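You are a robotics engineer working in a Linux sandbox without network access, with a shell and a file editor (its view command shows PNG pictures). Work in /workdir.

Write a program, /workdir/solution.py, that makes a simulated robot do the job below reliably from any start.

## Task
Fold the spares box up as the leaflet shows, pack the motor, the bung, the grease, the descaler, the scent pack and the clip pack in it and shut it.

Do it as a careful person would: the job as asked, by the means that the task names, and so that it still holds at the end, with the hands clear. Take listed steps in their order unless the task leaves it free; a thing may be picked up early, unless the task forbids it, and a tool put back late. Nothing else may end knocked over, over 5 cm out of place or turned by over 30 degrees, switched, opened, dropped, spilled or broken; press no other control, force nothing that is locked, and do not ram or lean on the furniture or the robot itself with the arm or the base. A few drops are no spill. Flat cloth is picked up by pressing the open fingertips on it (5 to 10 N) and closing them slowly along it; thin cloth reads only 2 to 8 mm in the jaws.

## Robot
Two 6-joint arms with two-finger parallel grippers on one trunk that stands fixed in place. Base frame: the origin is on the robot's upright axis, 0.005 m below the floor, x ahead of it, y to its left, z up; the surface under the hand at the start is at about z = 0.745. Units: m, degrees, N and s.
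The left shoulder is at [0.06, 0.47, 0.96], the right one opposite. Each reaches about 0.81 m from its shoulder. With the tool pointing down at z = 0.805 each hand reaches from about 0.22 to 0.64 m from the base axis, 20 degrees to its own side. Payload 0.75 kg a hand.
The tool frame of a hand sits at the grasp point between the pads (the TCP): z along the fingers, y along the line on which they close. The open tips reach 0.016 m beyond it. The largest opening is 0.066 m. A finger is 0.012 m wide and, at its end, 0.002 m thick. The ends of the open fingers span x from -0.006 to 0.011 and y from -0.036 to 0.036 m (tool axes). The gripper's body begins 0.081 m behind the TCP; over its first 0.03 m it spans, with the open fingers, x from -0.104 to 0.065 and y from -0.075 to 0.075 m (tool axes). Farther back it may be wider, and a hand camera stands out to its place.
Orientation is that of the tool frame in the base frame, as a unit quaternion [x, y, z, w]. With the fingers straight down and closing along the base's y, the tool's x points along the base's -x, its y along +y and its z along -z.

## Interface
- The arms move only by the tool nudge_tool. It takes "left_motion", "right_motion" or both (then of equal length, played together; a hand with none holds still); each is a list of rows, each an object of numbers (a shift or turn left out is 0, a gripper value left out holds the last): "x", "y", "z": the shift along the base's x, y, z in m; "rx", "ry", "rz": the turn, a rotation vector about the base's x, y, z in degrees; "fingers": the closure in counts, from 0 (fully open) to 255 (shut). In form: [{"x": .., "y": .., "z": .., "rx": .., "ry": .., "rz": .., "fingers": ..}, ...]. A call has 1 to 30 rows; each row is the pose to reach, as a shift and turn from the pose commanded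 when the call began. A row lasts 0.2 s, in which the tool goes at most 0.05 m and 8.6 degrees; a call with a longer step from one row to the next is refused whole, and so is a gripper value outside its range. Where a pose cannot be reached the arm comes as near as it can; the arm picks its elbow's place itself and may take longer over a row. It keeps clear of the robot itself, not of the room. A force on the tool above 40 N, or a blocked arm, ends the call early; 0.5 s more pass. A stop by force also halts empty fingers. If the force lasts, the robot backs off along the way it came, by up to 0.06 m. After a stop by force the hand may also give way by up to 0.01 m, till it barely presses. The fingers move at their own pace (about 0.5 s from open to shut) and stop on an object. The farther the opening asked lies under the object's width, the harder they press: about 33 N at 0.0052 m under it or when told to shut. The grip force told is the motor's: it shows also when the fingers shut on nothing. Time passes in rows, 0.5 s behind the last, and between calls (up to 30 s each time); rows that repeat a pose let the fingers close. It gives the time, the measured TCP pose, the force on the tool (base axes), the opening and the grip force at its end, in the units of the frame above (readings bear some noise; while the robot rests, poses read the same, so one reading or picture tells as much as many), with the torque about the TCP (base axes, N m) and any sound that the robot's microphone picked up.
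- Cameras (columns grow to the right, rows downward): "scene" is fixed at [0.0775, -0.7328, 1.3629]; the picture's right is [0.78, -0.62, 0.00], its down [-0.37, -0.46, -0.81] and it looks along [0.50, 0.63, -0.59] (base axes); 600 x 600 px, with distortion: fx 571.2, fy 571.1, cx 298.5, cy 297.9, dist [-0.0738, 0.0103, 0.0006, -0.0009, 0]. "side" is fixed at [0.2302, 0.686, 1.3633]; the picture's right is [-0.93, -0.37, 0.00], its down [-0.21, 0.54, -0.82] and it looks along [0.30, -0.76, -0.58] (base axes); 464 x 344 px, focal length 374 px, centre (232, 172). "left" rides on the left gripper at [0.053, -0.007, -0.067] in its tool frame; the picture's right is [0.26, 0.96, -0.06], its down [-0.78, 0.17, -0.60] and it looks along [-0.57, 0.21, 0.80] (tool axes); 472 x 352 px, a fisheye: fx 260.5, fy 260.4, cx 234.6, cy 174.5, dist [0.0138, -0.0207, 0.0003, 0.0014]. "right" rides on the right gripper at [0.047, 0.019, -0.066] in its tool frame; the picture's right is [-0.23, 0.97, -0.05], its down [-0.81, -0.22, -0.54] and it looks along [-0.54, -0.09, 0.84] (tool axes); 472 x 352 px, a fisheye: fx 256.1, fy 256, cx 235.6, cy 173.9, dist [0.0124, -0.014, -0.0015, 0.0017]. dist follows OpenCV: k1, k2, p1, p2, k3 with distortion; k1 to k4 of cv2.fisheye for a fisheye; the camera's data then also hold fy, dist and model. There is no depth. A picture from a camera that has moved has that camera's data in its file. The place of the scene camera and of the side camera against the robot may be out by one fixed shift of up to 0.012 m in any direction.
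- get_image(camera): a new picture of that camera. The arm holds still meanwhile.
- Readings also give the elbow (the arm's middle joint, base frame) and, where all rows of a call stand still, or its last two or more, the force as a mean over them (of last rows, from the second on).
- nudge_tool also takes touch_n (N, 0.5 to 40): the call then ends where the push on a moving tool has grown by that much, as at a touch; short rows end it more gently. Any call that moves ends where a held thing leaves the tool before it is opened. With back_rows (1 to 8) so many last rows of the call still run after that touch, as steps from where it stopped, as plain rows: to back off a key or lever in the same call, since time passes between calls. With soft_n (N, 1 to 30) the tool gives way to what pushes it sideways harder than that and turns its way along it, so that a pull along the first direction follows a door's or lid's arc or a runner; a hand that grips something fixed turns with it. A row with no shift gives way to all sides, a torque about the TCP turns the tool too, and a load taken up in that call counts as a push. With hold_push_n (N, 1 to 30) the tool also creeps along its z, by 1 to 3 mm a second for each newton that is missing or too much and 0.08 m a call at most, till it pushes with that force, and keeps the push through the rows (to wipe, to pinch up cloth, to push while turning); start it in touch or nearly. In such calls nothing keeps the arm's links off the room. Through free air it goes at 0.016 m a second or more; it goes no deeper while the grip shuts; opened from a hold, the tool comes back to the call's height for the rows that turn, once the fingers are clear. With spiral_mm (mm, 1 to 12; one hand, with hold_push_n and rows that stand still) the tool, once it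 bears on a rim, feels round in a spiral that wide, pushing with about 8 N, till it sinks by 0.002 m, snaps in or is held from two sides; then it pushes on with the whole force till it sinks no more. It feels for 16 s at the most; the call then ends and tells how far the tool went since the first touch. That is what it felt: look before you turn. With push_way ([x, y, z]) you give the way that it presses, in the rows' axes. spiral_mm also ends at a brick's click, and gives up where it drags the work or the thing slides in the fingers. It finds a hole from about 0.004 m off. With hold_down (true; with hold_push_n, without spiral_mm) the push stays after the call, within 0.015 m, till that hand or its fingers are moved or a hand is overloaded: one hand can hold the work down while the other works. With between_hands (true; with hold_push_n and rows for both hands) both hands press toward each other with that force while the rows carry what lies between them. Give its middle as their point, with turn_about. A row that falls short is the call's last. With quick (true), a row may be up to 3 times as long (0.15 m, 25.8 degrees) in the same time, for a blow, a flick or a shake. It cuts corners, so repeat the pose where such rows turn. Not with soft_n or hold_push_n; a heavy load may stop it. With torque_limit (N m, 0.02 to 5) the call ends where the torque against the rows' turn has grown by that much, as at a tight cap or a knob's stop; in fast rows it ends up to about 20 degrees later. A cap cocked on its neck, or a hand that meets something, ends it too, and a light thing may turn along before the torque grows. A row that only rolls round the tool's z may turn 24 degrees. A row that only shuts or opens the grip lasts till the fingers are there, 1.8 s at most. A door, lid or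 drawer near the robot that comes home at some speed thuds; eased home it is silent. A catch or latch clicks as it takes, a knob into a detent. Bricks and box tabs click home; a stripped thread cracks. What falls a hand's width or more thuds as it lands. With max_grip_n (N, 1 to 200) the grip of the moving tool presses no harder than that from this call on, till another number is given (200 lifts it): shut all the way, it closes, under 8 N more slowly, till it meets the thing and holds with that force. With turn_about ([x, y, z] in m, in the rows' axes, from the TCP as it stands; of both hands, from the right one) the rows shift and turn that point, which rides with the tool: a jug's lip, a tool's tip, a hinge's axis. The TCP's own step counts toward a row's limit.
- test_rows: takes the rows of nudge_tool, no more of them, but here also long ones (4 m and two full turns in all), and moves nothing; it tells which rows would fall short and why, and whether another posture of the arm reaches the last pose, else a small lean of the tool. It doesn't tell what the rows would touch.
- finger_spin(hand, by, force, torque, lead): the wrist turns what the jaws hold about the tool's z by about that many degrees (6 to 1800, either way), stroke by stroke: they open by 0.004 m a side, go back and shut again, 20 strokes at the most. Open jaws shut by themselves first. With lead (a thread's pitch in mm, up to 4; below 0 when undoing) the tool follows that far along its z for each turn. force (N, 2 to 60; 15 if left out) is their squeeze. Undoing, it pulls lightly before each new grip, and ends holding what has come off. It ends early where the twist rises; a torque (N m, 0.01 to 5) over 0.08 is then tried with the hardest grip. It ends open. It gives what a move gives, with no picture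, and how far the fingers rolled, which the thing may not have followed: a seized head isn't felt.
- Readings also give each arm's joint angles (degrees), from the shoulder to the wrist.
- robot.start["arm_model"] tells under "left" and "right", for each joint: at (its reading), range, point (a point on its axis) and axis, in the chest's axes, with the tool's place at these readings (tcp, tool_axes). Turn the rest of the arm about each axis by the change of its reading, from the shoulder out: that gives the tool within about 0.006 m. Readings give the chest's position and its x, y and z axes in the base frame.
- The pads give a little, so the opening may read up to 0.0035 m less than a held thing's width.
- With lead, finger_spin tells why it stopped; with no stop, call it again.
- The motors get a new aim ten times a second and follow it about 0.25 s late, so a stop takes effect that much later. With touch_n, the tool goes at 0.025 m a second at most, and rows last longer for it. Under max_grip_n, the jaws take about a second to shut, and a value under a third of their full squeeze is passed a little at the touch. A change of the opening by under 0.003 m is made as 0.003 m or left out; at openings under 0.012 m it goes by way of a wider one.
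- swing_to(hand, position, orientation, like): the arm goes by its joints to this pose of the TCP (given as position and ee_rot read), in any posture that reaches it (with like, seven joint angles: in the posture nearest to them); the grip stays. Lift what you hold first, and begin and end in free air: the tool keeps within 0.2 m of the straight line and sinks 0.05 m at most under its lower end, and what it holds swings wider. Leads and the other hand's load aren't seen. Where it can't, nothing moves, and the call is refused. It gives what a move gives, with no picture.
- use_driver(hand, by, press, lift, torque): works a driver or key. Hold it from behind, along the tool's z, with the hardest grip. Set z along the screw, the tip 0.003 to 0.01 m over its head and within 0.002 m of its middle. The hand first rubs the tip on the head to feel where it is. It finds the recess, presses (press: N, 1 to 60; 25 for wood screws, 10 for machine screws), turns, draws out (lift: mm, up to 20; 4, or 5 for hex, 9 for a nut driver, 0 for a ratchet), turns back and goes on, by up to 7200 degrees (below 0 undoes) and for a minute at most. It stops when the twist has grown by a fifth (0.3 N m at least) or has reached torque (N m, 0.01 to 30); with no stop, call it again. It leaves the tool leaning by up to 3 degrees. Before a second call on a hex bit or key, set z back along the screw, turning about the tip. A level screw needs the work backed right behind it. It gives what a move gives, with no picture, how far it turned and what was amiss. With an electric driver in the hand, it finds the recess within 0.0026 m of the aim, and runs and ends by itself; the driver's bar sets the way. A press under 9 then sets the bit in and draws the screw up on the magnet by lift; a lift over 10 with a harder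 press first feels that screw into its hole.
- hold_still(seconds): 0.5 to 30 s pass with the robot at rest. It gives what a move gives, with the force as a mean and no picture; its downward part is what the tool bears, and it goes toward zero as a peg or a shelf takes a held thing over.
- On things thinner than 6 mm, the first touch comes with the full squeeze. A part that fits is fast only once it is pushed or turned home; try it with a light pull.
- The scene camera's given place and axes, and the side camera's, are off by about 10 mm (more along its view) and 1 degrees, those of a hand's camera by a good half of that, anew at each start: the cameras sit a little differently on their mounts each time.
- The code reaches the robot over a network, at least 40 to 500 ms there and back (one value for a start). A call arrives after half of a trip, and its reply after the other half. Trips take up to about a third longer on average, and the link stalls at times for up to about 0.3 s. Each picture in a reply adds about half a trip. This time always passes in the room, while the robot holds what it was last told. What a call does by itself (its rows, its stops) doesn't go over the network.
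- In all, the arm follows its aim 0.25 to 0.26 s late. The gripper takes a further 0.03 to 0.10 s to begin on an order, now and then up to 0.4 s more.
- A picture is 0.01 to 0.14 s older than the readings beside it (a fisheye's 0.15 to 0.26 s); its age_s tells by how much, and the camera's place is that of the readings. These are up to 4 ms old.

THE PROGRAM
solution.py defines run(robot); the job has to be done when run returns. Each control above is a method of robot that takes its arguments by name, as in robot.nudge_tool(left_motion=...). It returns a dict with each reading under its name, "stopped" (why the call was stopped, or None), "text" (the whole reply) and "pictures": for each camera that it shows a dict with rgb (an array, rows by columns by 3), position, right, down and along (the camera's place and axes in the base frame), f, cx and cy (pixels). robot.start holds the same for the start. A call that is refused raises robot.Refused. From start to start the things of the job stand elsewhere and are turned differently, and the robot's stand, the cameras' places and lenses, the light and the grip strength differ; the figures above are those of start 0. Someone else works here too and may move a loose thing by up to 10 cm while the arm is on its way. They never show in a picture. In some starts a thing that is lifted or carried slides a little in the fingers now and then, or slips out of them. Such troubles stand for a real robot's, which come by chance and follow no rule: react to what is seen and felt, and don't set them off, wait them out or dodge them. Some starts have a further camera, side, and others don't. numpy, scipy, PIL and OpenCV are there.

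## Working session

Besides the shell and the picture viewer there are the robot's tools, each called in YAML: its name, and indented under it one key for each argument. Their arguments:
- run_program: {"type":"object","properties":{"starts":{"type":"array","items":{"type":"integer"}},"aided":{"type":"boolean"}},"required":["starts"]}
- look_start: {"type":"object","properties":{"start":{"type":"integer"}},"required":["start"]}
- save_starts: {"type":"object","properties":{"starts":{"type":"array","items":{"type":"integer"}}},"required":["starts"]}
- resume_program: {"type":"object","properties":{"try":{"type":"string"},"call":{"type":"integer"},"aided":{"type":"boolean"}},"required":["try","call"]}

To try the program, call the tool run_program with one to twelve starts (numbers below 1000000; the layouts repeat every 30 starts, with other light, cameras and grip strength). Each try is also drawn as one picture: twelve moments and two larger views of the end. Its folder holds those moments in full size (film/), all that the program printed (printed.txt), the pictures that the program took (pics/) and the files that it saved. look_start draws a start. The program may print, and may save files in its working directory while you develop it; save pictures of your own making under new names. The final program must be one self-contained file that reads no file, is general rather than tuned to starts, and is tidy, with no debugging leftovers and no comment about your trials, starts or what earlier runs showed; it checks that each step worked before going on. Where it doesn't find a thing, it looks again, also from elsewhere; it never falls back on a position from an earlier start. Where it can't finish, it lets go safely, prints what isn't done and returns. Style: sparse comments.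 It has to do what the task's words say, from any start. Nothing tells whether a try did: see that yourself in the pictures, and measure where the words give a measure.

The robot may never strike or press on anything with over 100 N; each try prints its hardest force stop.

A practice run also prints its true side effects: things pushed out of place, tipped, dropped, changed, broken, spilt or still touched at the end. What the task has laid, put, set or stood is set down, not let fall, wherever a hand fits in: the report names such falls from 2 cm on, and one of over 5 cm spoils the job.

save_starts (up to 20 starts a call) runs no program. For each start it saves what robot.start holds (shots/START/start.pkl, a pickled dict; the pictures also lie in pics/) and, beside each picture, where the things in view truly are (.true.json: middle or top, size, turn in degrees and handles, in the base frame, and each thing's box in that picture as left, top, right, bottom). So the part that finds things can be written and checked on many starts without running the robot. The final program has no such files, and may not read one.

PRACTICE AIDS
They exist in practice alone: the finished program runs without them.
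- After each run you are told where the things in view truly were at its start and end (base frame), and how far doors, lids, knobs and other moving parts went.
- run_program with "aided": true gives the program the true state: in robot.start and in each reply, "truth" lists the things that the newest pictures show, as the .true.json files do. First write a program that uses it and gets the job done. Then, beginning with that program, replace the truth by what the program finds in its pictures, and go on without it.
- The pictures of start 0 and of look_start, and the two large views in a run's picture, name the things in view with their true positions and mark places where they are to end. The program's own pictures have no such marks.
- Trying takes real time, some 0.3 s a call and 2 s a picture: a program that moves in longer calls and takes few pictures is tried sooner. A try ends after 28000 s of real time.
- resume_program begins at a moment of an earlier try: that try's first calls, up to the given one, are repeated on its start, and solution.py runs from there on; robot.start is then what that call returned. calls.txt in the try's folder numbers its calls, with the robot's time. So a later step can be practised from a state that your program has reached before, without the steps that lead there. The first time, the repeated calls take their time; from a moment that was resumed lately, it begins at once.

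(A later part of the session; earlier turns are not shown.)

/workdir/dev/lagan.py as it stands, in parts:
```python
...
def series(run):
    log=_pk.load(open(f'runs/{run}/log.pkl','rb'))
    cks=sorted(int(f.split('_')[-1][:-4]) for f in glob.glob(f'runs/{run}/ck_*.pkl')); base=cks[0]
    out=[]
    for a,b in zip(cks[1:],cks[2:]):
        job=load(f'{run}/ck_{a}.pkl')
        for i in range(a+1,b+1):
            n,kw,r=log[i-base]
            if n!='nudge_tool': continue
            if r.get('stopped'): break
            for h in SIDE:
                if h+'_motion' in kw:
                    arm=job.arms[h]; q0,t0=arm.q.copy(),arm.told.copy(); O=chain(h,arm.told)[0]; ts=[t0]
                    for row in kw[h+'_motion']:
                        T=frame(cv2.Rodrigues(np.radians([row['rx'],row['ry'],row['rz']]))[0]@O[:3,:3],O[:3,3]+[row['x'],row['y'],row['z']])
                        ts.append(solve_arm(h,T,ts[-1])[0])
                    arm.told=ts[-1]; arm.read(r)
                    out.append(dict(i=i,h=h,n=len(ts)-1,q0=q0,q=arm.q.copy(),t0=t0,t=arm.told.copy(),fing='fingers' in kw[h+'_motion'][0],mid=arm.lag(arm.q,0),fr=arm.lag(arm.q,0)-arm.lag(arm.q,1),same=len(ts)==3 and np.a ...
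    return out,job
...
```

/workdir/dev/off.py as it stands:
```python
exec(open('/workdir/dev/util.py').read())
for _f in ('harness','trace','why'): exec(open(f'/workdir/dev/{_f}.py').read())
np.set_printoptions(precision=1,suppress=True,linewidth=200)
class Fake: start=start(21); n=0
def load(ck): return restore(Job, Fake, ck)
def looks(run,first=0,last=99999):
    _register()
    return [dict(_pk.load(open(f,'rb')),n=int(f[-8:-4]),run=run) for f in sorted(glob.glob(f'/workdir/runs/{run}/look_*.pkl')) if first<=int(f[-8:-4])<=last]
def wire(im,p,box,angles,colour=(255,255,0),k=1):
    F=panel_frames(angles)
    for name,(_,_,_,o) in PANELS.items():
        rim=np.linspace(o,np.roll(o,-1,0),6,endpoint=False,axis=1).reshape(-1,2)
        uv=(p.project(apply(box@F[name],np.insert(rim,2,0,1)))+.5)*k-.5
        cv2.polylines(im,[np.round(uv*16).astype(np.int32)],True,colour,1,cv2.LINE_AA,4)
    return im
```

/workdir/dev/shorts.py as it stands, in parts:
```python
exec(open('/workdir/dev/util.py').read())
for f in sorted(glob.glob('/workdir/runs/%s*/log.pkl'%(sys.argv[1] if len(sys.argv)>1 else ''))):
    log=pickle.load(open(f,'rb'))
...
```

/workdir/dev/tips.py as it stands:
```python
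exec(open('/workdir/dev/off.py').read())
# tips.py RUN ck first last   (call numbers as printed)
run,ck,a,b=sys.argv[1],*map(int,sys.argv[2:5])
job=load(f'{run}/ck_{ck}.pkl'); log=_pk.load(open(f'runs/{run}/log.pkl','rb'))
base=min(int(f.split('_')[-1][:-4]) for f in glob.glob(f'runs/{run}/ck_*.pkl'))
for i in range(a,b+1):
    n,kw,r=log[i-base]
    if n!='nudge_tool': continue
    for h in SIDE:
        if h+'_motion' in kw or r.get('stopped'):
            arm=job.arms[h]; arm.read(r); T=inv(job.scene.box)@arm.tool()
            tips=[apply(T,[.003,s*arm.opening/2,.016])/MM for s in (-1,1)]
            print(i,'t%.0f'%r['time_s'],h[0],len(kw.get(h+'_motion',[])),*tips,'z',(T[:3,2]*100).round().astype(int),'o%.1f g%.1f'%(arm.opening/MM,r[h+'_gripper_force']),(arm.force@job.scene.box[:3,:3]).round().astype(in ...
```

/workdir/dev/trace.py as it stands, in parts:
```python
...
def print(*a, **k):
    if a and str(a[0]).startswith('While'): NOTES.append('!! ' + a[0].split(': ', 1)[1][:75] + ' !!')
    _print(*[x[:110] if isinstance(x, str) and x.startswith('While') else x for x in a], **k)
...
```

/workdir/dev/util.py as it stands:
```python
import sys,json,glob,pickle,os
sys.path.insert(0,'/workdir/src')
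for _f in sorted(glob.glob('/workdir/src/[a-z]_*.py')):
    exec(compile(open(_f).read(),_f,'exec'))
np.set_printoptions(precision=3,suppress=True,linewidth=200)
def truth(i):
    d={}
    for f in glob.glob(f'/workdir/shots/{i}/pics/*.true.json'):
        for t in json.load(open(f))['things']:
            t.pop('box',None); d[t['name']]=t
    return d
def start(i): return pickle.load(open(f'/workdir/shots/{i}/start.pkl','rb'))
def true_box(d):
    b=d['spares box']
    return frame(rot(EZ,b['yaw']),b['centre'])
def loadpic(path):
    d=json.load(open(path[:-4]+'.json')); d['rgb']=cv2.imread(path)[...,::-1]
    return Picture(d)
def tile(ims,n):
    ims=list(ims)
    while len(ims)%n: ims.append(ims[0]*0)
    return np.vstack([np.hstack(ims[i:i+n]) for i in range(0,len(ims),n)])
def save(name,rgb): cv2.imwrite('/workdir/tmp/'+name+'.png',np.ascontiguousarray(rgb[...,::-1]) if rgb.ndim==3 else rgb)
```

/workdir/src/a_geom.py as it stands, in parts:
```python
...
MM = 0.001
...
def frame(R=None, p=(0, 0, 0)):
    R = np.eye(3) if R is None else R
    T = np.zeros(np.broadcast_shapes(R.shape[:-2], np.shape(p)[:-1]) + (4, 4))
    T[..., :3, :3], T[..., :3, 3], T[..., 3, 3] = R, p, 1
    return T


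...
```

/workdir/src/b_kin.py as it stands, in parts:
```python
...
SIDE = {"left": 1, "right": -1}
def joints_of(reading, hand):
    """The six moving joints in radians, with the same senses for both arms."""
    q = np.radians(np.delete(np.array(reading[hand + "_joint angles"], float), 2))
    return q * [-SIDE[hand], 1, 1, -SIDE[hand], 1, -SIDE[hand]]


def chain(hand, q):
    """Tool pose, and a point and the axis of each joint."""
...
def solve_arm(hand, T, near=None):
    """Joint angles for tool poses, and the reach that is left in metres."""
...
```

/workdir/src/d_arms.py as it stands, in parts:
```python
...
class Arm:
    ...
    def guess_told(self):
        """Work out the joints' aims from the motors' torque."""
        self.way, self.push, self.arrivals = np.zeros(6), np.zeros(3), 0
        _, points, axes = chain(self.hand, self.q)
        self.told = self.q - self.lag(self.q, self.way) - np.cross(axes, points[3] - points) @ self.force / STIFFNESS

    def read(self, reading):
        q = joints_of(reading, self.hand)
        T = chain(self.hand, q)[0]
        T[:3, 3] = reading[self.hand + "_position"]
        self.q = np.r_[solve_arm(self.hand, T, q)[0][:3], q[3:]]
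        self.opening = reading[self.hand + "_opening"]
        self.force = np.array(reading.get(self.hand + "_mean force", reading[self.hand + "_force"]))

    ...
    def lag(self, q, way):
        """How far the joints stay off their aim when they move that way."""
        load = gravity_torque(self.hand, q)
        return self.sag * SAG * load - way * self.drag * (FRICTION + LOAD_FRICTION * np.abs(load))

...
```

View /workdir/tmp/a.png

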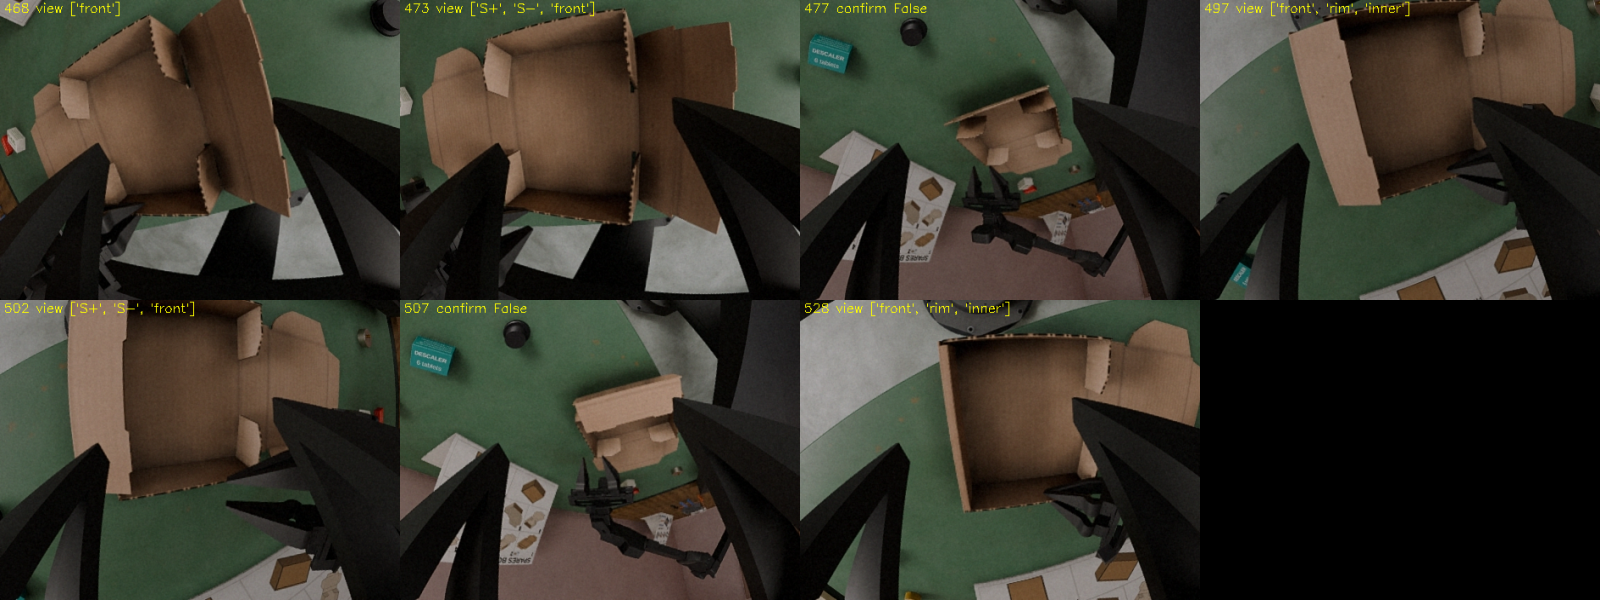

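```bash
cd /workdir && export OMP_NUM_THREADS=1 && python3 dev/tips.py 067_start55 497 504 531; for r in 31 47 53; do grep roll_front runs/067_start$r/trace.txt | cut -c1-150; n=$(grep roll_front runs/067_start$r/trace.txt | head -1| cut -d' ' -f1 | tr -d '#'); python3 dev/tips.py 067_start$r $n $((n+14)) $((n+28)) | grep -v 'o6[0-9]\|o[12]\.[0-9] '; done
```

```text
504 t1474 l 30 [ 71.5 -40.3  95.9] [ 36.6 -24.9  83.6] z [-13 -78 -61] o40.0 g0.2 [-9  6  3] 
505 t1476 l 8 [ 74.4 -31.8  82.8] [ 34.9 -28.4  87.9] z [-15 -75 -64] o40.0 g0.0 [-9  6  2] 
506 t1478 l 4 [92.1 -8.4 67.9] [52.9 -5.1 75. ] z [-18 -75 -64] o40.0 g0.0 [-9  6  2] 
508 t1481 l 6 [ 90.  -11.5  27.6] [50.6 -8.1 34.7] z [-18 -75 -63] o40.2 g1.1 [-6  4  5] 
509 t1482 l 2 [ 71.7 -11.3  32. ] [ 69.6 -11.1  32.4] z [-18 -76 -63] o2.1 g23.9 [-5  3  7] 
510 t1484 l 4 [ 66.  -11.   32.5] [ 64.1 -10.8  32.5] z [ -5 -76 -64] o1.9 g24.2 [ 6 -6  1] 
511 t1491 r 30 [ -26.5 -148.8   43.1] [ -22.  -112.9   98.1] z [  9  83 -55] o65.8 g0.1 [-3 -3  4] 
512 t1493 r 3 [ -27.4 -140.    24.9] [ -23.9 -104.2   80. ] z [  7  83 -55] o65.8 g0.0 [-3 -3  4] 
513 t1497 r 19 [ -29.6 -107.9   33.7] [-25.4 -61.3  40.6] z [  1  15 -99] o47.3 g0.8 [-2 -3  3] 
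514 t1499 l 2 [69.3 -9.5 32.2] [67.2 -9.4 32.3] z [ -9 -76 -64] o2.1 g23.9 [-11   9  13] 
515 t1501 r 6 [ -28.9 -107.6   18.2] [-26.3 -78.3  18.3] z [   0    0 -100] o29.4 g0.2 [0 0 4] 
516 t1504 r 11 [ -28.4 -110.6   25.5] [-25.5 -78.7  17.5] z [ -3 -24 -97] o33.1 g1.3 [-4 -8  1] 
517 t1506 r 5 [ -28.5 -108.    24.8] [-26.3 -82.9  18.7] z [ -2 -23 -97] o26.0 g0.7 [ 6  8 -2] 
518 t1508 l 0 [71.  -9.7 32.1] [69.1 -9.6 32.2] z [ -8 -76 -64] o1.9 g24.1 [-6  4  9] stopped in row 6 (right hand): the held thing left the tool;
518 t1508 r 6 [ -28.1 -104.7   23.8] [-26.5 -87.5  21.3] z [ -1 -14 -99] o17.5 g15.9 [3 7 1] stopped in row 6 (right hand): the held thing left the tool;
519 t1510 l 1 [70.5 -9.3 32.1] [68.6 -9.1 32.2] z [ -8 -76 -64] o1.9 g23.9 [-3  2  2] stopped in row 1 (right hand): the held thing left the tool;
519 t1510 r 1 [ -28.2 -106.6   24.1] [-26.3 -86.3  21.2] z [ -1 -14 -99] o20.6 g2.3 [0 0 1] stopped in row 1 (right hand): the held thing left the tool;
520 t1512 l 1 [70.3 -9.3 32.1] [68.4 -9.2 32.2] z [ -8 -76 -64] o1.9 g24.3 [-4  2  0] stopped in row 1 (right hand): the held thing left the tool;
520 t1512 r 1 [ -28.5 -107.3   24.3] [-26.6 -87.   21.2] z [ -1 -15 -99] o20.6 g2.3 [-2 -3 -1] stopped in row 1 (right hand): the held thing left the tool;
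521 t1513 l 1 [70.7 -9.5 32.6] [68.9 -9.3 32.6] z [ -8 -76 -64] o1.9 g24.2 [ 5  0 10] 
521 t1513 r 1 [ -28.  -107.    23.7] [-26.2 -87.   20.8] z [ -1 -14 -99] o20.3 g2.5 [2 4 3] 
522 t1515 r 6 [ -27.8 -105.4   22.4] [-26.5 -90.5  21.5] z [   1   -6 -100] o15.0 g11.4 [4 5 5] 
523 t1517 r 7 [ -27.5 -103.9   21.7] [-26.8 -95.4  21.7] z [   1    1 -100] o8.5 g17.0 [3 5 5] 
524 t1520 r 6 [ -29.9 -106.3   14. ] [-29.1 -96.7  13.2] z [  -1   -8 -100] o9.7 g4.9 [-2 -4  4] 
525 t1522 r 6 [ -32.4 -116.6   14.3] [-29.8 -87.3  14. ] z [   0   -1 -100] o29.5 g0.0 [ 4  7 -4] 
526 t1524 r 7 [ -31.3 -116.9   63.7] [-28.9 -87.5  63.4] z [   0   -1 -100] o29.5 g0.2 [-1  0 -5] 
527 t1527 r 9 [ -81.6 -101.3  168.8] [-88.9 -36.5 174.2] z [-16   6 -99] o65.5 g0.0 [ 1  1 -3] 
529 t1532 l 1 [ 70.6 -10.5  32.4] [ 68.7 -10.4  32.4] z [ -8 -77 -64] o1.9 g24.1 [1 1 0] 
530 t1534 l 2 [ 78.4 -12.8  32.1] [ 56.3 -11.   32.8] z [ -8 -77 -64] o22.1 g0.0 [-3  3  2] 
531 t1535 l 5 [ 75.8 -14.1  72.1] [ 53.8 -12.2  73. ] z [ -9 -76 -64] o22.1 g0.1 [ 7 -5 -4] 
#450 roll_front  L-2.4 R-0.2 [408 -10 3] front=88 rim=80 inner=94 FE-=89 S+=88
464 t1290 r 11 [  7.7 -88.1  36.4] [  7.7 -41.7  43.3] z [  0  15 -99] o46.9 g0.2 [-7 -7  6] 
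466 t1294 r 6 [  6.2 -85.   20.6] [  6.2 -56.1  20.8] z [   0    1 -100] o28.9 g1.1 [0 1 6] 
467 t1296 r 11 [  6.4 -87.4  25.1] [  6.5 -55.6  17.6] z [  0 -23 -97] o32.6 g2.4 [-8 -9  2] 
468 t1298 r 6 [  5.8 -88.2  25.1] [  5.8 -62.   18.8] z [  1 -23 -97] o27.0 g4.1 [ 6  8 -2] stopped in row 5 (right hand): the held thing left the tool;
469 t1300 r 2 [  4.6 -88.8  24.8] [  4.5 -62.5  18.4] z [  0 -24 -97] o27.0 g3.9 [ 7 10  1] 
470 t1302 r 6 [  4.6 -84.8  23.2] [  4.5 -63.6  20. ] z [  1 -15 -99] o21.5 g8.5 [7 9 3] 
471 t1304 r 7 [  5.3 -83.6  22.2] [  5.3 -69.6  21.3] z [   0   -7 -100] o14.0 g6.5 [5 6 5] 
472 t1306 r 7 [  5.6 -82.5  21.4] [  5.5 -74.1  21.4] z [   1    0 -100] o8.4 g22.7 [6 6 5] 
473 t1308 r 6 [  1.3 -84.1   9.8] [  1.2 -75.    8.9] z [   0  -10 -100] o9.2 g16.9 [-7 -8  2] 
474 t1310 r 8 [  2.  -95.4  11.6] [  1.7 -65.2  11.3] z [  -1   -1 -100] o30.2 g0.0 [ 8  9 -4] 
475 t1312 r 7 [  2.1 -94.7  62.4] [  1.9 -64.5  62.2] z [  -1   -1 -100] o30.2 g0.0 [-1  0 -4] 
#473 roll_front  L-2.5 R-0.2 [392 4 -1] front=89 rim=80 inner=101 S+=90
487 t1386 r 30 [   3.2 -107.1   57. ] [  3.6 -52.6  80.9] z [  1  40 -92] o59.5 g0.0 [-7 -9  3] 
488 t1389 r 10 [  5.8 -84.7  37.6] [  6.3 -38.4  44.7] z [  1  15 -99] o46.8 g0.0 [-5 -9  8] 
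490 t1392 r 6 [  6.4 -81.8  20.7] [  6.7 -52.1  21.3] z [   1    2 -100] o29.8 g1.3 [0 1 6] 
491 t1395 r 11 [  5.5 -85.4  27. ] [  5.9 -53.7  19.6] z [  1 -23 -97] o32.5 g2.9 [ -7 -10   2] 
492 t1398 r 7 [  4.7 -86.5  22. ] [  5.1 -58.7  15.5] z [  1 -23 -97] o28.5 g4.7 [3 6 4] 
493 t1400 r 6 [  4.8 -83.5  20.6] [  5.  -62.   17.6] z [  1 -14 -99] o21.7 g6.3 [ 7 10  0] 
494 t1402 r 6 [  5.  -82.6  19.7] [  5.2 -67.7  18.9] z [   1   -6 -100] o14.9 g10.2 [6 8 2] 
495 t1404 r 6 [  5.2 -80.8  18.6] [  5.3 -72.4  18.7] z [   1    0 -100] o8.4 g23.1 [5 7 3] 
496 t1406 r 6 [  5.  -81.   15.7] [  5.1 -72.3  15.1] z [   1   -7 -100] o8.7 g32.4 [-5 -7  2] 
497 t1408 r 6 [  4.8 -92.7  14.3] [  5.1 -62.9  14.4] z [   0    0 -100] o29.8 g0.0 [ 7  9 -4] 
498 t1410 r 7 [  4.2 -92.1  65. ] [  4.4 -62.3  65.2] z [   0    1 -100] o29.8 g0.0 [-2  0 -3] 
#419 roll_front  L-2.8 R-0.2 [395 6 -1] front=90 rim=80 inner=109 FE-=89 S+=89
433 t1167 r 30 [   3.8 -107.8   58.2] [  3.7 -52.9  81.8] z [  0  39 -92] o59.8 g0.2 [-5 -8  4] 
434 t1170 r 10 [  6.4 -86.   36.1] [  6.3 -39.2  43.2] z [  0  15 -99] o47.4 g0.1 [-6 -6  6] 
436 t1173 r 6 [  6.3 -82.   22.4] [  6.2 -53.2  22.6] z [   0    1 -100] o28.8 g1.1 [-2  0  7] 
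437 t1176 r 11 [  6.2 -85.6  27.4] [  6.2 -52.8  19.5] z [  0 -23 -97] o33.8 g2.0 [-6 -9  3] 
438 t1178 r 7 [  6.1 -85.3  27.6] [  6.2 -58.7  21.3] z [  1 -23 -97] o27.3 g4.1 [ 6 10 -1] stopped in row 6 (right hand): the held thing left the tool;
439 t1179 r 2 [  6.1 -85.4  27.5] [  6.1 -58.9  21.2] z [  1 -23 -97] o27.3 g3.6 [3 2 0] 
440 t1181 r 7 [  6.3 -81.8  25.8] [  6.3 -60.7  22.6] z [  1 -15 -99] o21.4 g5.7 [6 6 4] 
441 t1183 r 8 [  6.1 -80.5  25.1] [  6.  -64.8  24. ] z [   1   -7 -100] o15.8 g14.8 [4 4 6] 
442 t1186 r 9 [  6.5 -79.6  24.5] [  6.4 -71.2  24.5] z [   1    0 -100] o8.4 g22.7 [4 3 8] 
443 t1188 r 8 [ -0.6 -80.2  10.8] [ -0.7 -71.    9.9] z [   0   -9 -100] o9.3 g16.4 [-5 -7  2] 
444 t1191 r 9 [  0.9 -87.7  14.9] [  0.4 -57.3  14.9] z [   0    0 -100] o30.4 g0.0 [ 7  9 -4] 
445 t1193 r 7 [  0.8 -87.6  64.9] [  0.5 -57.2  64.9] z [   0    0 -100] o30.4 g0.1 [ 0  0 -4] 
```

```bash
cd /workdir && export OMP_NUM_THREADS=1 && python3 dev/tips.py 067_start55 468 494 504; cat > tmp/t.py <<'E'
exec(open('/workdir/dev/off.py').read())
ims=[]
j=load('067_start55/ck_497.pkl')
for l in looks('067_start55',497,507):
    im=cv2.resize(l['picture'].rgb,None,fx=1.3,fy=1.3); ims.append(wire(im,l['picture'],j.scene.box,j.scene.angles,k=1.3))
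save('a',tile(ims,3))
E
python3 tmp/t.py
```

```text
494 t1440 r 9 [ 11.  -93.   19.6] [ 11.2 -62.6  19.8] z [   0    1 -100] o30.4 g0.1 [ 6  9 -1] 
495 t1442 r 6 [ 11.5 -96.   67.7] [ 11.7 -65.3  67.6] z [   0    0 -100] o30.7 g0.0 [ 0  0 -4] 
496 t1445 r 8 [ -25.8 -102.1  169.6] [-28.4 -38.3 185.2] z [-26  22 -94] o65.8 g0.1 [ 1  3 -3] 
498 t1451 l 1 [ 67.7 -10.9  37.9] [ 69.6 -11.   37.9] z [ -7 -82 -57] o1.9 g23.9 [ 2 -1 -3] 
499 t1452 l 2 [ 58.7 -10.8  38.8] [ 80.7 -12.1  38.3] z [ -6 -82 -57] o22.1 g0.0 [ 2 -1 -3] 
500 t1454 l 5 [ 42.3 -30.3  90.1] [ 64.3 -32.4  89.7] z [ -9 -82 -56] o22.1 g0.1 [ 5 -5 -6] 
501 t1456 r 6 [ -19.8 -119.   152. ] [-29.5 -60.3 180.1] z [-34  36 -87] o65.8 g0.2 [ 8  7 -1] 
503 t1467 r 21 [  -3.3 -355.7  236. ] [ -68.4 -346.2  235.8] z [  6  41 -91] o65.8 g0.0 [5 2 1] 
504 t1474 l 30 [ 61.1 -51.7  95.9] [ 26.6 -35.5  83.6] z [-15 -78 -61] o40.0 g0.2 [-9  6  3] 
```

View /workdir/tmp/a.png

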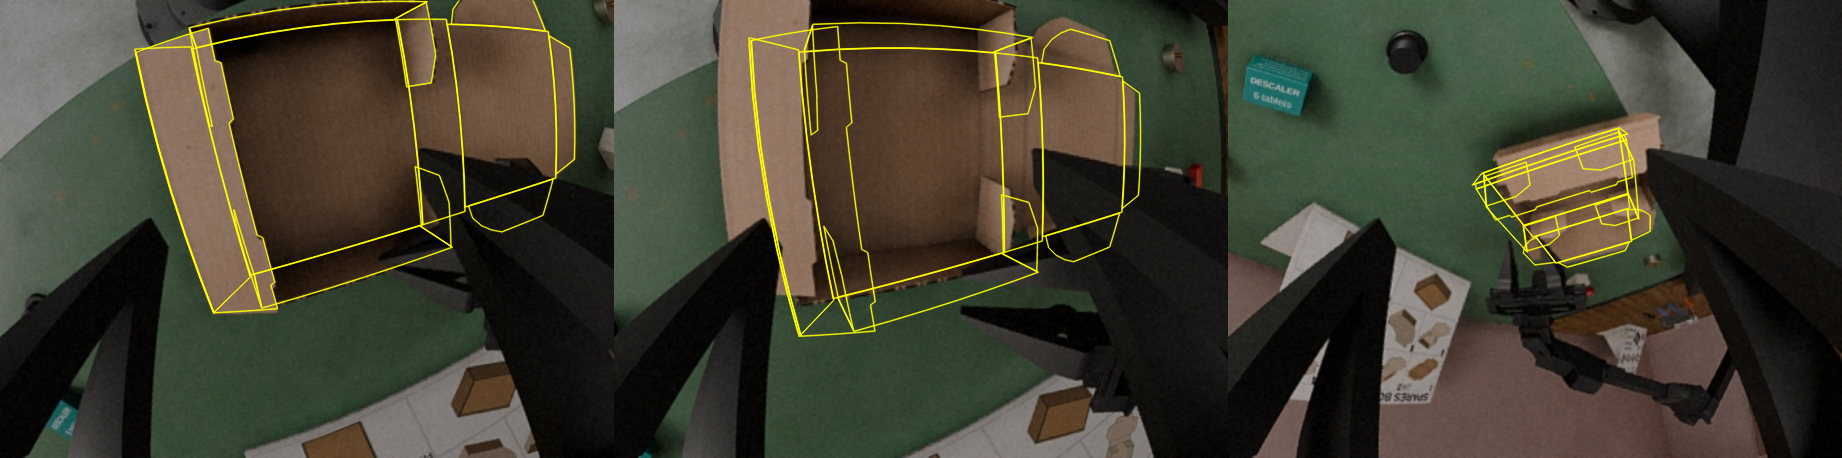

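```bash
cd /workdir && export OMP_NUM_THREADS=1 && cat > tmp/t.py <<'E'
exec(open('/workdir/dev/off.py').read())
log=_pk.load(open('runs/067_start55/log.pkl','rb'))
for i in range(478,501):
    n,kw,r=log[i]
    if n!='nudge_tool': continue
    m=kw.get('left_motion')
    print(i,np.array(r['left_joint angles']),np.array(r['left_position'])*1000,m and {k:round(v*(1000 if len(k)==1 else 1),1) for k,v in m[-1].items()}, (r['stopped'] or '')[:40])
print(log[488][2]['stopped']); print(log[498][2]['text'][:300])
E
python3 tmp/t.py
```

```text
478 [ 29.8  61.9   0.   60.   66.6  61.2 -92.6] [494.4  36.2 780.6] {'x': -2.0, 'y': -3.6, 'z': -44.8, 'rx': -0.2, 'ry': 0.1, 'rz': -0.3} 
479 [ 29.9  61.9   0.   59.9  66.9  61.3 -92.7] [493.6  34.4 781.8] {'x': 0.0, 'y': 0.0, 'z': 0.0, 'rx': 0.0, 'ry': 0.0, 'rz': 0.0, 'fingers': 255.0} 
480 [  32.5   53.9    0.    75.9   76.8   47.3 -117.8] [481.3  32.3 784.5] {'x': -12.9, 'y': 0.2, 'z': 5.1, 'rx': -0.8, 'ry': -17.5, 'rz': 0.3} 
481 [  32.5   53.9    0.    75.9   76.8   47.3 -117.8] [481.4  32.2 784.5] None 
482 [  32.5   53.9    0.    75.9   76.8   47.2 -117.9] [481.5  32.2 784.5] None 
483 [  32.5   53.9    0.    75.9   76.8   47.2 -117.9] [481.5  32.2 784.5] None 
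484 [  32.1   55.1    0.    73.2   74.1   49.4 -113.1] [484.   31.7 783.9] {'x': 4.3, 'y': 3.4, 'z': -11.9, 'rx': 0.6, 'ry': 3.9, 'rz': 0.5} 
485 [  32.1   55.1    0.    73.2   74.2   49.4 -113.4] [484.   31.7 783.8] None stopped in row 6 (right hand): the held 
486 [  32.1   55.1    0.    73.1   74.2   49.4 -113.2] [484.   31.5 784. ] {'x': 12.1, 'y': 18.2, 'z': -17.4, 'rx': 1.5, 'ry': 1.5, 'rz': 2.3} 
487 [  32.1   55.1    0.    73.1   74.2   49.4 -113.2] [484.2  31.7 784. ] None 
488 [  31.8   55.2    0.    73.2   74.3   49.5 -113.6] [486.2  33.7 784. ] None stopped in row 8 (right hand): the held 
489 [  32.1   55.4    0.    72.3   73.2   49.4 -112. ] [486.3  31.  784. ] {'x': -16.1, 'y': -14.0, 'z': -8.4, 'rx': 1.1, 'ry': 0.7, 'rz': -1.7} 
490 [  32.1   55.4    0.    72.3   73.1   49.4 -112. ] [486.3  30.9 783.9] None 
491 [  32.1   55.4    0.    72.2   73.1   49.3 -111.9] [486.5  30.9 783.9] None 
492 [  32.1   55.4    0.    72.2   73.1   49.3 -111.9] [486.6  30.9 783.9] None 
493 [  32.1   55.4    0.    72.2   73.1   49.3 -111.9] [486.7  30.9 783.9] None 
494 [  32.7   55.4    0.    72.2   73.2   49.3 -111.7] [482.4  26.4 784. ] None 
495 [  33.4   55.5    0.    72.1   73.2   49.5 -111.6] [476.5  21.4 784. ] None 
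496 [  33.4   55.5    0.    72.1   73.2   49.5 -111.6] [476.4  21.4 783.9] None 
498 [  35.7   55.5    0.    71.2   72.7   49.5 -110.4] [461.    2.9 787.4] {'x': -7.6, 'y': -18.7, 'z': 20.3, 'rx': -1.3, 'ry': -1.2, 'rz': -1.8} 
499 [  35.7   55.5    0.    71.2   72.9   49.4 -110.7] [461.8   2.5 787.9] {'x': 0.0, 'y': 0.0, 'z': 0.0, 'rx': 0.0, 'ry': 0.0, 'rz': 0.0, 'fingers': 170.4} 
500 [  38.2   50.     0.    71.2   68.9   50.8 -104.2] [445.4 -16.5 838.3] {'x': -16.4, 'y': -17.9, 'z': 54.8, 'rx': -0.2, 'ry': -0.4, 'rz': -1.8} 
stopped in row 8 (right hand): the held thing left the tool; the commanded pose is now the measured one
time_s: 1450.6
left_position: [0.461, 0.0029, 0.7874]
left_ee_rot: [0.662, 0.588, -0.353, 0.302]
left_force: [2.4, -1.1, -2.6]
left_wrist_torque: [0.12, 0.13, -0.08]
left_opening: 0.0019
left_gripper_force: 23.9
left_joint angles: [35.7, 55.5, 0.0, 71.2, 72.7, 49.5, -110.4]
left_elbow: [0.288, 0.306
```

```bash
cd /workdir && export OMP_NUM_THREADS=1 && cat > dev/told.py <<'E'
exec(open('/workdir/dev/off.py').read())
def rowT(r): return np.array([r[k] for k in 'xyz']), Rotation.from_rotvec(np.radians([r[k] for k in ('rx','ry','rz')])).as_matrix()
for f in sorted(glob.glob('runs/%s*/log.pkl'%sys.argv[1])):
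    log=_pk.load(open(f,'rb')); cks=glob.glob(f.replace('log.pkl','ck_*.pkl'))
    if not cks: continue
    job=load(max(cks,key=os.path.getmtime)[5:])
    for i,(n,kw,r) in enumerate(log):
        if not r.get('stopped') or i==0: continue
        for h in SIDE:
            arm=job.arms[h]; d=np.zeros(3); R=np.eye(3); got=None; prev=r
            for j in range(i+1,min(len(log),i+60)):
                n2,k2,r2=log[j]
                if r2.get('stopped') or 'refused' in r2 or 'short' in r2['text']: break
                m=k2.get(h+'_motion')
                if m:
                    s,t=rowT(m[-1]); d=d+s; R=t@R
                    if r2[h+'_position'][2]>0.88 and len(m)>4:
                        arm.read(r2); got=chain(h,arm.q-arm.lag(arm.q,np.sign(arm.q-joints_of(prev,h))*0.7))[0]; break
                if h+'_joint angles' in r2: prev=r2
            if got is None: continue
            p=got[:3,3]-d; arm.read(r); arm.guess_told()
            before=[x[2] for x in log[:i] if h+'_position' in x[2]][-1]
            print(f[5:-8],i,h[0],'moving' if h+'_motion' in kw else 'still ','OWN' if h+' hand' in r['stopped'] else '   ','told-meas',((p-r[h+'_position'])/MM).round(),'told-guess',((p-chain(h,arm.told)[0][:3,3])/MM).round(),
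                  '' if h+'_motion' in kw else ('meas-prev',((np.array(r[h+'_position'])-before[h+'_position'])/MM).round().tolist()), r['stopped'].split(':')[1][:14])
E
python3 dev/told.py '06[0-7]'
```

```text
060_start0 590 l moving OWN told-meas [7. 1. 9.] told-guess [-1.  1. -3.]   the held thin
060_start0 590 r still      told-meas [2. 0. 8.] told-guess [-1.  0.  1.] ('meas-prev', [0.0, 0.0, 0.0])  the held thin
061_start11 72 l moving OWN told-meas [ 6. -3.  8.] told-guess [-1.  1. -0.]   the held thin
061_start11 72 r still      told-meas [6. 3. 8.] told-guess [ 1. -2. -2.] ('meas-prev', [-0.0, 0.0, -0.0])  the held thin
062_start16 510 r moving OWN told-meas [ 7.  5. 13.] told-guess [22. 18. 53.]   the force on 
062_start16 532 r moving OWN told-meas [ 7.  5. 14.] told-guess [12. 24. 52.]   the force on 
062_start16 587 r moving OWN told-meas [ 6.  6. 12.] told-guess [-6.  3. -3.]   the held thin
063_start16 22 r moving OWN told-meas [ 5.  7. 12.] told-guess [-5.  4. -5.]   the held thin
063_start16 141 l still      told-meas [ 3. -2. 16.] told-guess [ 0. -2.  9.] ('meas-prev', [-0.0, 0.0, 0.0])  the held thin
063_start16 141 r moving OWN told-meas [ 9. -0. 11.] told-guess [2. 0. 3.]   the held thin
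065_start16 197 l moving OWN told-meas [ 1. -3.  3.] told-guess [-4. -4. -1.]   the force on 
065_start16 197 r still      told-meas [4. 2. 9.] told-guess [-1.  2.  1.] ('meas-prev', [0.0, 0.0, 0.0])  the force on 
066_start11 325 l moving OWN told-meas [ 5. -6. 14.] told-guess [19. -0. 22.]   the held thin
066_start11 325 r still      told-meas [3. 3. 7.] told-guess [ 1.  3. -0.] ('meas-prev', [-0.0, 0.0, 0.0])  the held thin
066_start2 394 r moving OWN told-meas [ 4.  3. 11.] told-guess [-5.  3. -4.]   the held thin
066_start2 653 l moving OWN told-meas [ 7. -3.  7.] told-guess [11. -6. 14.]   the held thin
066_start2 653 r still      told-meas [3. 2. 6.] told-guess [-0.  3. -1.] ('meas-prev', [0.0, 0.0, -0.0])  the held thin
067_start31 468 r moving OWN told-meas [ 6.  5. 12.] told-guess [-3.  0. -6.]   the held thin
067_start47 705 l moving OWN told-meas [ 4. -6.  1.] told-guess [13. -0.  8.]   the held thin
067_start47 705 r still      told-meas [ 5. -1.  9.] told-guess [-0.  1. -0.] ('meas-prev', [0.0, 0.0, 0.0])  the held thin
067_start53 438 r moving OWN told-meas [ 3.  6. 12.] told-guess [-7.  5. -4.]   the held thin
067_start53 527 l moving OWN told-meas [4. 1. 7.] told-guess [-1.  0. -4.]   the held thin
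067_start53 527 r still      told-meas [-1.  2.  9.] told-guess [-3.  1.  4.] ('meas-prev', [0.0, 0.0, 0.0])  the held thin
067_start53 663 l moving OWN told-meas [ 1. -2. -1.] told-guess [14.  7.  5.]   the held thin
067_start53 663 r still      told-meas [3. 3. 7.] told-guess [ 0.  3. -0.] ('meas-prev', [0.0, 0.0, 0.0])  the held thin
067_start55 488 r moving OWN told-meas [ 4.  7. 15.] told-guess [ 6. -3. -3.]   the held thin
067_start55 520 l moving     told-meas [ 8. -5. 16.] told-guess [-4. -1. -6.]   the held thin
067_start55 520 r moving OWN told-meas [ 5.  5. 11.] told-guess [-1. -3. -6.]   the held thin
067_start55 614 r moving OWN told-meas [ 4.  1. 18.] told-guess [-5.  6. -4.]   the held thin
067_start55 672 l moving OWN told-meas [11.  0. 12.] told-guess [ 0. -1.  1.]   the held thin
067_start55 672 r still      told-meas [1. 0. 9.] told-guess [-3.  3.  1.] ('meas-prev', [-0.0, 0.0, -0.0])  the held thin
```

```bash
cd /workdir && export OMP_NUM_THREADS=1 && python3 - <<'E'
s=open('dev/told.py').read()
i=s.index("            print(f[5:-8]")
s=s[:i]+'''            Tt=frame(R.T@got[:3,:3],p); qt=solve_arm(h,Tt,arm.q)[0]; plain=arm.q-arm.lag(arm.q,0*arm.q)
            print(f[5:-8][-9:],i,h[0],'m' if h+'_motion' in kw else 's','OWN' if h+' hand' in r['stopped'] else '   ','plain',((p-chain(h,plain)[0][:3,3])/MM).round(),'dq',np.degrees(qt-plain)[:3],'term',np.degrees(arm.told-plain)[:3],r['stopped'].split(':')[1][5:10])
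'''
open('dev/told.py','w').write(s)
E
python3 dev/told.py '06[0-7]'
```

```text
60_start0 590 l m OWN plain [ 0.  2. -2.] dq [0.2 0.2 0.1] term [ 0.1 -0.  -0.2] held 
60_start0 590 r s     plain [-1. -1.  1.] dq [ 0.3  0.  -0.3] term [-0.2 -0.1  0.1] held 
1_start11 72 l m OWN plain [-1. -1.  0.] dq [-0.   0.3 -0.6] term [-0.2  0.  -0.1] held 
1_start11 72 r s     plain [ 0.  1. -2.] dq [0.4 0.3 0. ] term [ 0.6  0.1 -0.1] held 
2_start16 510 r m OWN plain [ 1. -1. -3.] dq [-0.2  0.8 -1. ] term [0.3 4.6 2.5] force
2_start16 532 r m OWN plain [ 0. -2. -3.] dq [-0.2  0.7 -0.7] term [-0.9  4.5  2.5] force
2_start16 587 r m OWN plain [-1. -2. -5.] dq [ 0.1  0.5 -0. ] term [-0.7  0.2 -0.1] held 
3_start16 22 r m OWN plain [-1. -0. -4.] dq [ 0.1  0.5 -0.1] term [-0.6 -0.2  0.3] held 
3_start16 141 l s     plain [-0. -0.  9.] dq [ 0.7 -0.3 -1.1] term [ 0.3 -0.2  0.2] held 
3_start16 141 r m OWN plain [0. 2. 0.] dq [ 0.3  0.2 -0.3] term [0.2 0.3 0.2] held 
5_start16 197 l m OWN plain [-4.  0. -5.] dq [-0.1  0.3  0.9] term [0.5 0.5 0.1] force
5_start16 197 r s     plain [-1.  2.  0.] dq [-0.1  0.4 -0.4] term [-0.2 -0.   0.1] force
6_start11 325 l m OWN plain [-0.  1. -3.] dq [-0.3  0.6 -0.8] term [-1.4  1.8  1.1] held 
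6_start11 325 r s     plain [-0.  1. -0.] dq [ 0.5  0.1 -0.2] term [-0.3 -0.2  0.2] held 
66_start2 394 r m OWN plain [-1. -3. -6.] dq [-0.1  0.2  0.8] term [-0.7  0.   0.3] held 
66_start2 653 l m OWN plain [ 2.  1. -2.] dq [ 0.1  0.5 -0.6] term [0.1 2.3 0.6] held 
66_start2 653 r s     plain [-0.  1. -1.] dq [ 0.4  0.2 -0.1] term [-0.2 -0.2  0.2] held 
7_start31 468 r m OWN plain [ 0. -2. -4.] dq [-0.   0.3  0.2] term [-0.3 -0.3  0.1] held 
7_start47 705 l m OWN plain [-2.  0. -9.] dq [-0.1  1.3 -0.4] term [-1.3  1.6  1.1] held 
7_start47 705 r s     plain [-0. -2. -0.] dq [-0.3 -0.1  0.1] term [-0.4 -0.2  0.2] held 
7_start53 438 r m OWN plain [-2. -1. -4.] dq [0.1 0.4 0.1] term [-0.8 -0.1  0.3] held 
7_start53 527 l m OWN plain [ 0.  0. -3.] dq [ 0.1  0.5 -0.2] term [ 0.  -0.1 -0.2] held 
7_start53 527 r s     plain [-4.  1.  2.] dq [ 0.3 -0.7  0.2] term [0.  0.  0.3] held 
7_start53 663 l m OWN plain [ -4.   2. -11.] dq [0.  1.2 0.2] term [-2.1  1.5  1. ] held 
7_start53 663 r s     plain [-0.  2. -0.] dq [ 0.3  0.1 -0. ] term [-0.1 -0.2  0.2] held 
7_start55 488 r m OWN plain [-1.  0. -4.] dq [ 0.2  0.9 -0.8] term [ 0.8 -0.1  0.3] held 
7_start55 520 l m     plain [ 0.  1. -4.] dq [ 0.   0.6 -0.7] term [ 0.4 -0.  -0.2] held 
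7_start55 520 r m OWN plain [ 0. -2. -4.] dq [-0.1  0.4  0.2] term [-0.  -0.1 -0.2] held 
7_start55 614 r m OWN plain [-4.  0. -2.] dq [-0.1 -0.2  0.5] term [-0.6 -0.1 -0.1] held 
7_start55 672 l m OWN plain [2. 1. 1.] dq [-0.2  0.3 -0.7] term [ 0.3  0.2 -0.2] held 
7_start55 672 r s     plain [-2. -1.  2.] dq [-0.1 -0.5  0.2] term [-0.6 -0.3  0.2] held 
```

```bash
cd /workdir && export OMP_NUM_THREADS=1 && cat > tmp/t.py <<'E'
exec(open('/workdir/dev/off.py').read())
for f in sorted(glob.glob('runs/06*/log.pkl')):
    log=_pk.load(open(f,'rb'))
    for i,(n,kw,r) in enumerate(log):
        if not r.get('stopped') or i<3: continue
        for h in SIDE:
            if h+' hand' in r['stopped']: continue
            b=[x[2] for x in log[:i] if h+'_position' in x[2]][-2:]; a=[x for x in log[i+1:i+3] if h+'_position' in x[2]][:1]
            print(f[5:-8],i,h[0],'m' if h+'_motion' in kw else 's','o%.0f'%(r[h+'_opening']*1000),*[np.array(x[h+'_force']).round() for x in b+[r]],r['stopped'].split(':')[1][5:10])
E
python3 tmp/t.py
```

```text
060_start0 590 r s o66 [6. 1. 1.] [6. 2. 1.] [2. 1. 1.] held 
061_start11 72 r s o66 [7. 2. 1.] [6. 1. 0.] [-2. -2. -0.] held 
061_start16 145 r s o66 [5. 1. 0.] [4. 1. 1.] [-1.  1.  0.] force
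061_start16 152 r s o66 [-1.  0.  0.] [-0.  0.  1.] [-1.  0.  0.] force
061_start16 159 r s o66 [-0.  0. -0.] [ 0. -0. -0.] [ 0.  1. -0.] force
061_start16 166 r s o66 [-1.  0. -0.] [-0.  0. -1.] [-1.  0. -1.] force
061_start16 173 r s o66 [-1.  0. -0.] [-0.  1.  0.] [-0.  1.  1.] force
061_start16 180 r s o66 [ 0.  0. -0.] [-1.  0.  0.] [-1.  1. -0.] force
061_start16 187 r s o66 [-1.  0.  1.] [-2.  0. -0.] [ 0.  1. -1.] force
061_start16 194 r s o66 [-1.  1.  0.] [-1.  0. -1.] [-0.  1. -0.] force
062_start16 510 l s o2 [ 5. -5. -2.] [ 4. -4. -1.] [-1.  1.  2.] force
062_start16 532 l s o2 [ 5. -6. -3.] [ 6. -6. -4.] [-1.  2.  2.] force
062_start16 586 l s o2 [ 4. -6. -4.] [ 5. -4. -2.] [ 1. -0. -0.] held 
062_start16 587 l m o2 [ 5. -4. -2.] [ 1. -0. -0.] [ 1. -3. -1.] held 
063_start16 22 l s o2 [-8.  6.  8.] [-9.  8.  8.] [-5.  3.  1.] held 
063_start16 141 l s o66 [ 7. -2.  1.] [ 5. -1.  1.] [ 0. -1. -1.] held 
065_start16 197 r s o66 [ 5.  1. -0.] [6. 2. 1.] [1. 1. 1.] force
066_start11 325 r s o66 [5. 3. 2.] [6. 2. 2.] [-1. -0. -1.] held 
066_start2 394 l s o2 [-9.  5. 10.] [-7.  5. 11.] [-2.  2.  2.] held 
066_start2 653 r s o66 [6. 2. 0.] [6. 2. 1.] [1. 0. 0.] held 
067_start31 468 l s o2 [-9.  6.  9.] [-7.  6.  8.] [-1.  1. -0.] held 
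067_start47 705 r s o66 [5. 2. 1.] [6. 2. 1.] [0. 0. 0.] held 
067_start53 438 l s o2 [-8.  5.  9.] [-7.  3.  8.] [-1.  1.  2.] held 
067_start53 527 r s o66 [4. 2. 1.] [4. 2. 1.] [3. 0. 3.] held 
067_start53 663 r s o66 [5. 1. 0.] [5. 2. 1.] [2. 0. 1.] held 
067_start55 485 l s o2 [ 4. -2.  3.] [-7.  6. 12.] [2. 2. 2.] held 
067_start55 488 l s o2 [-3. -2.  8.] [-4. -1.  9.] [ 2. -1.  0.] held 
067_start55 518 l s o2 [-5.  4. 10.] [-6.  5. 10.] [-2.  1.  1.] held 
067_start55 519 l m o2 [-6.  5. 10.] [-2.  1.  1.] [-3.  2.  2.] held 
067_start55 520 l m o2 [-2.  1.  1.] [-3.  2.  2.] [-4.  2.  0.] held 
067_start55 614 l s o66 [ 5. -0.  1.] [ 5. -1.  1.] [1. 1. 0.] held 
067_start55 672 r s o66 [6. 2. 1.] [6. 3. 0.] [-2. -0. -1.] held 
```

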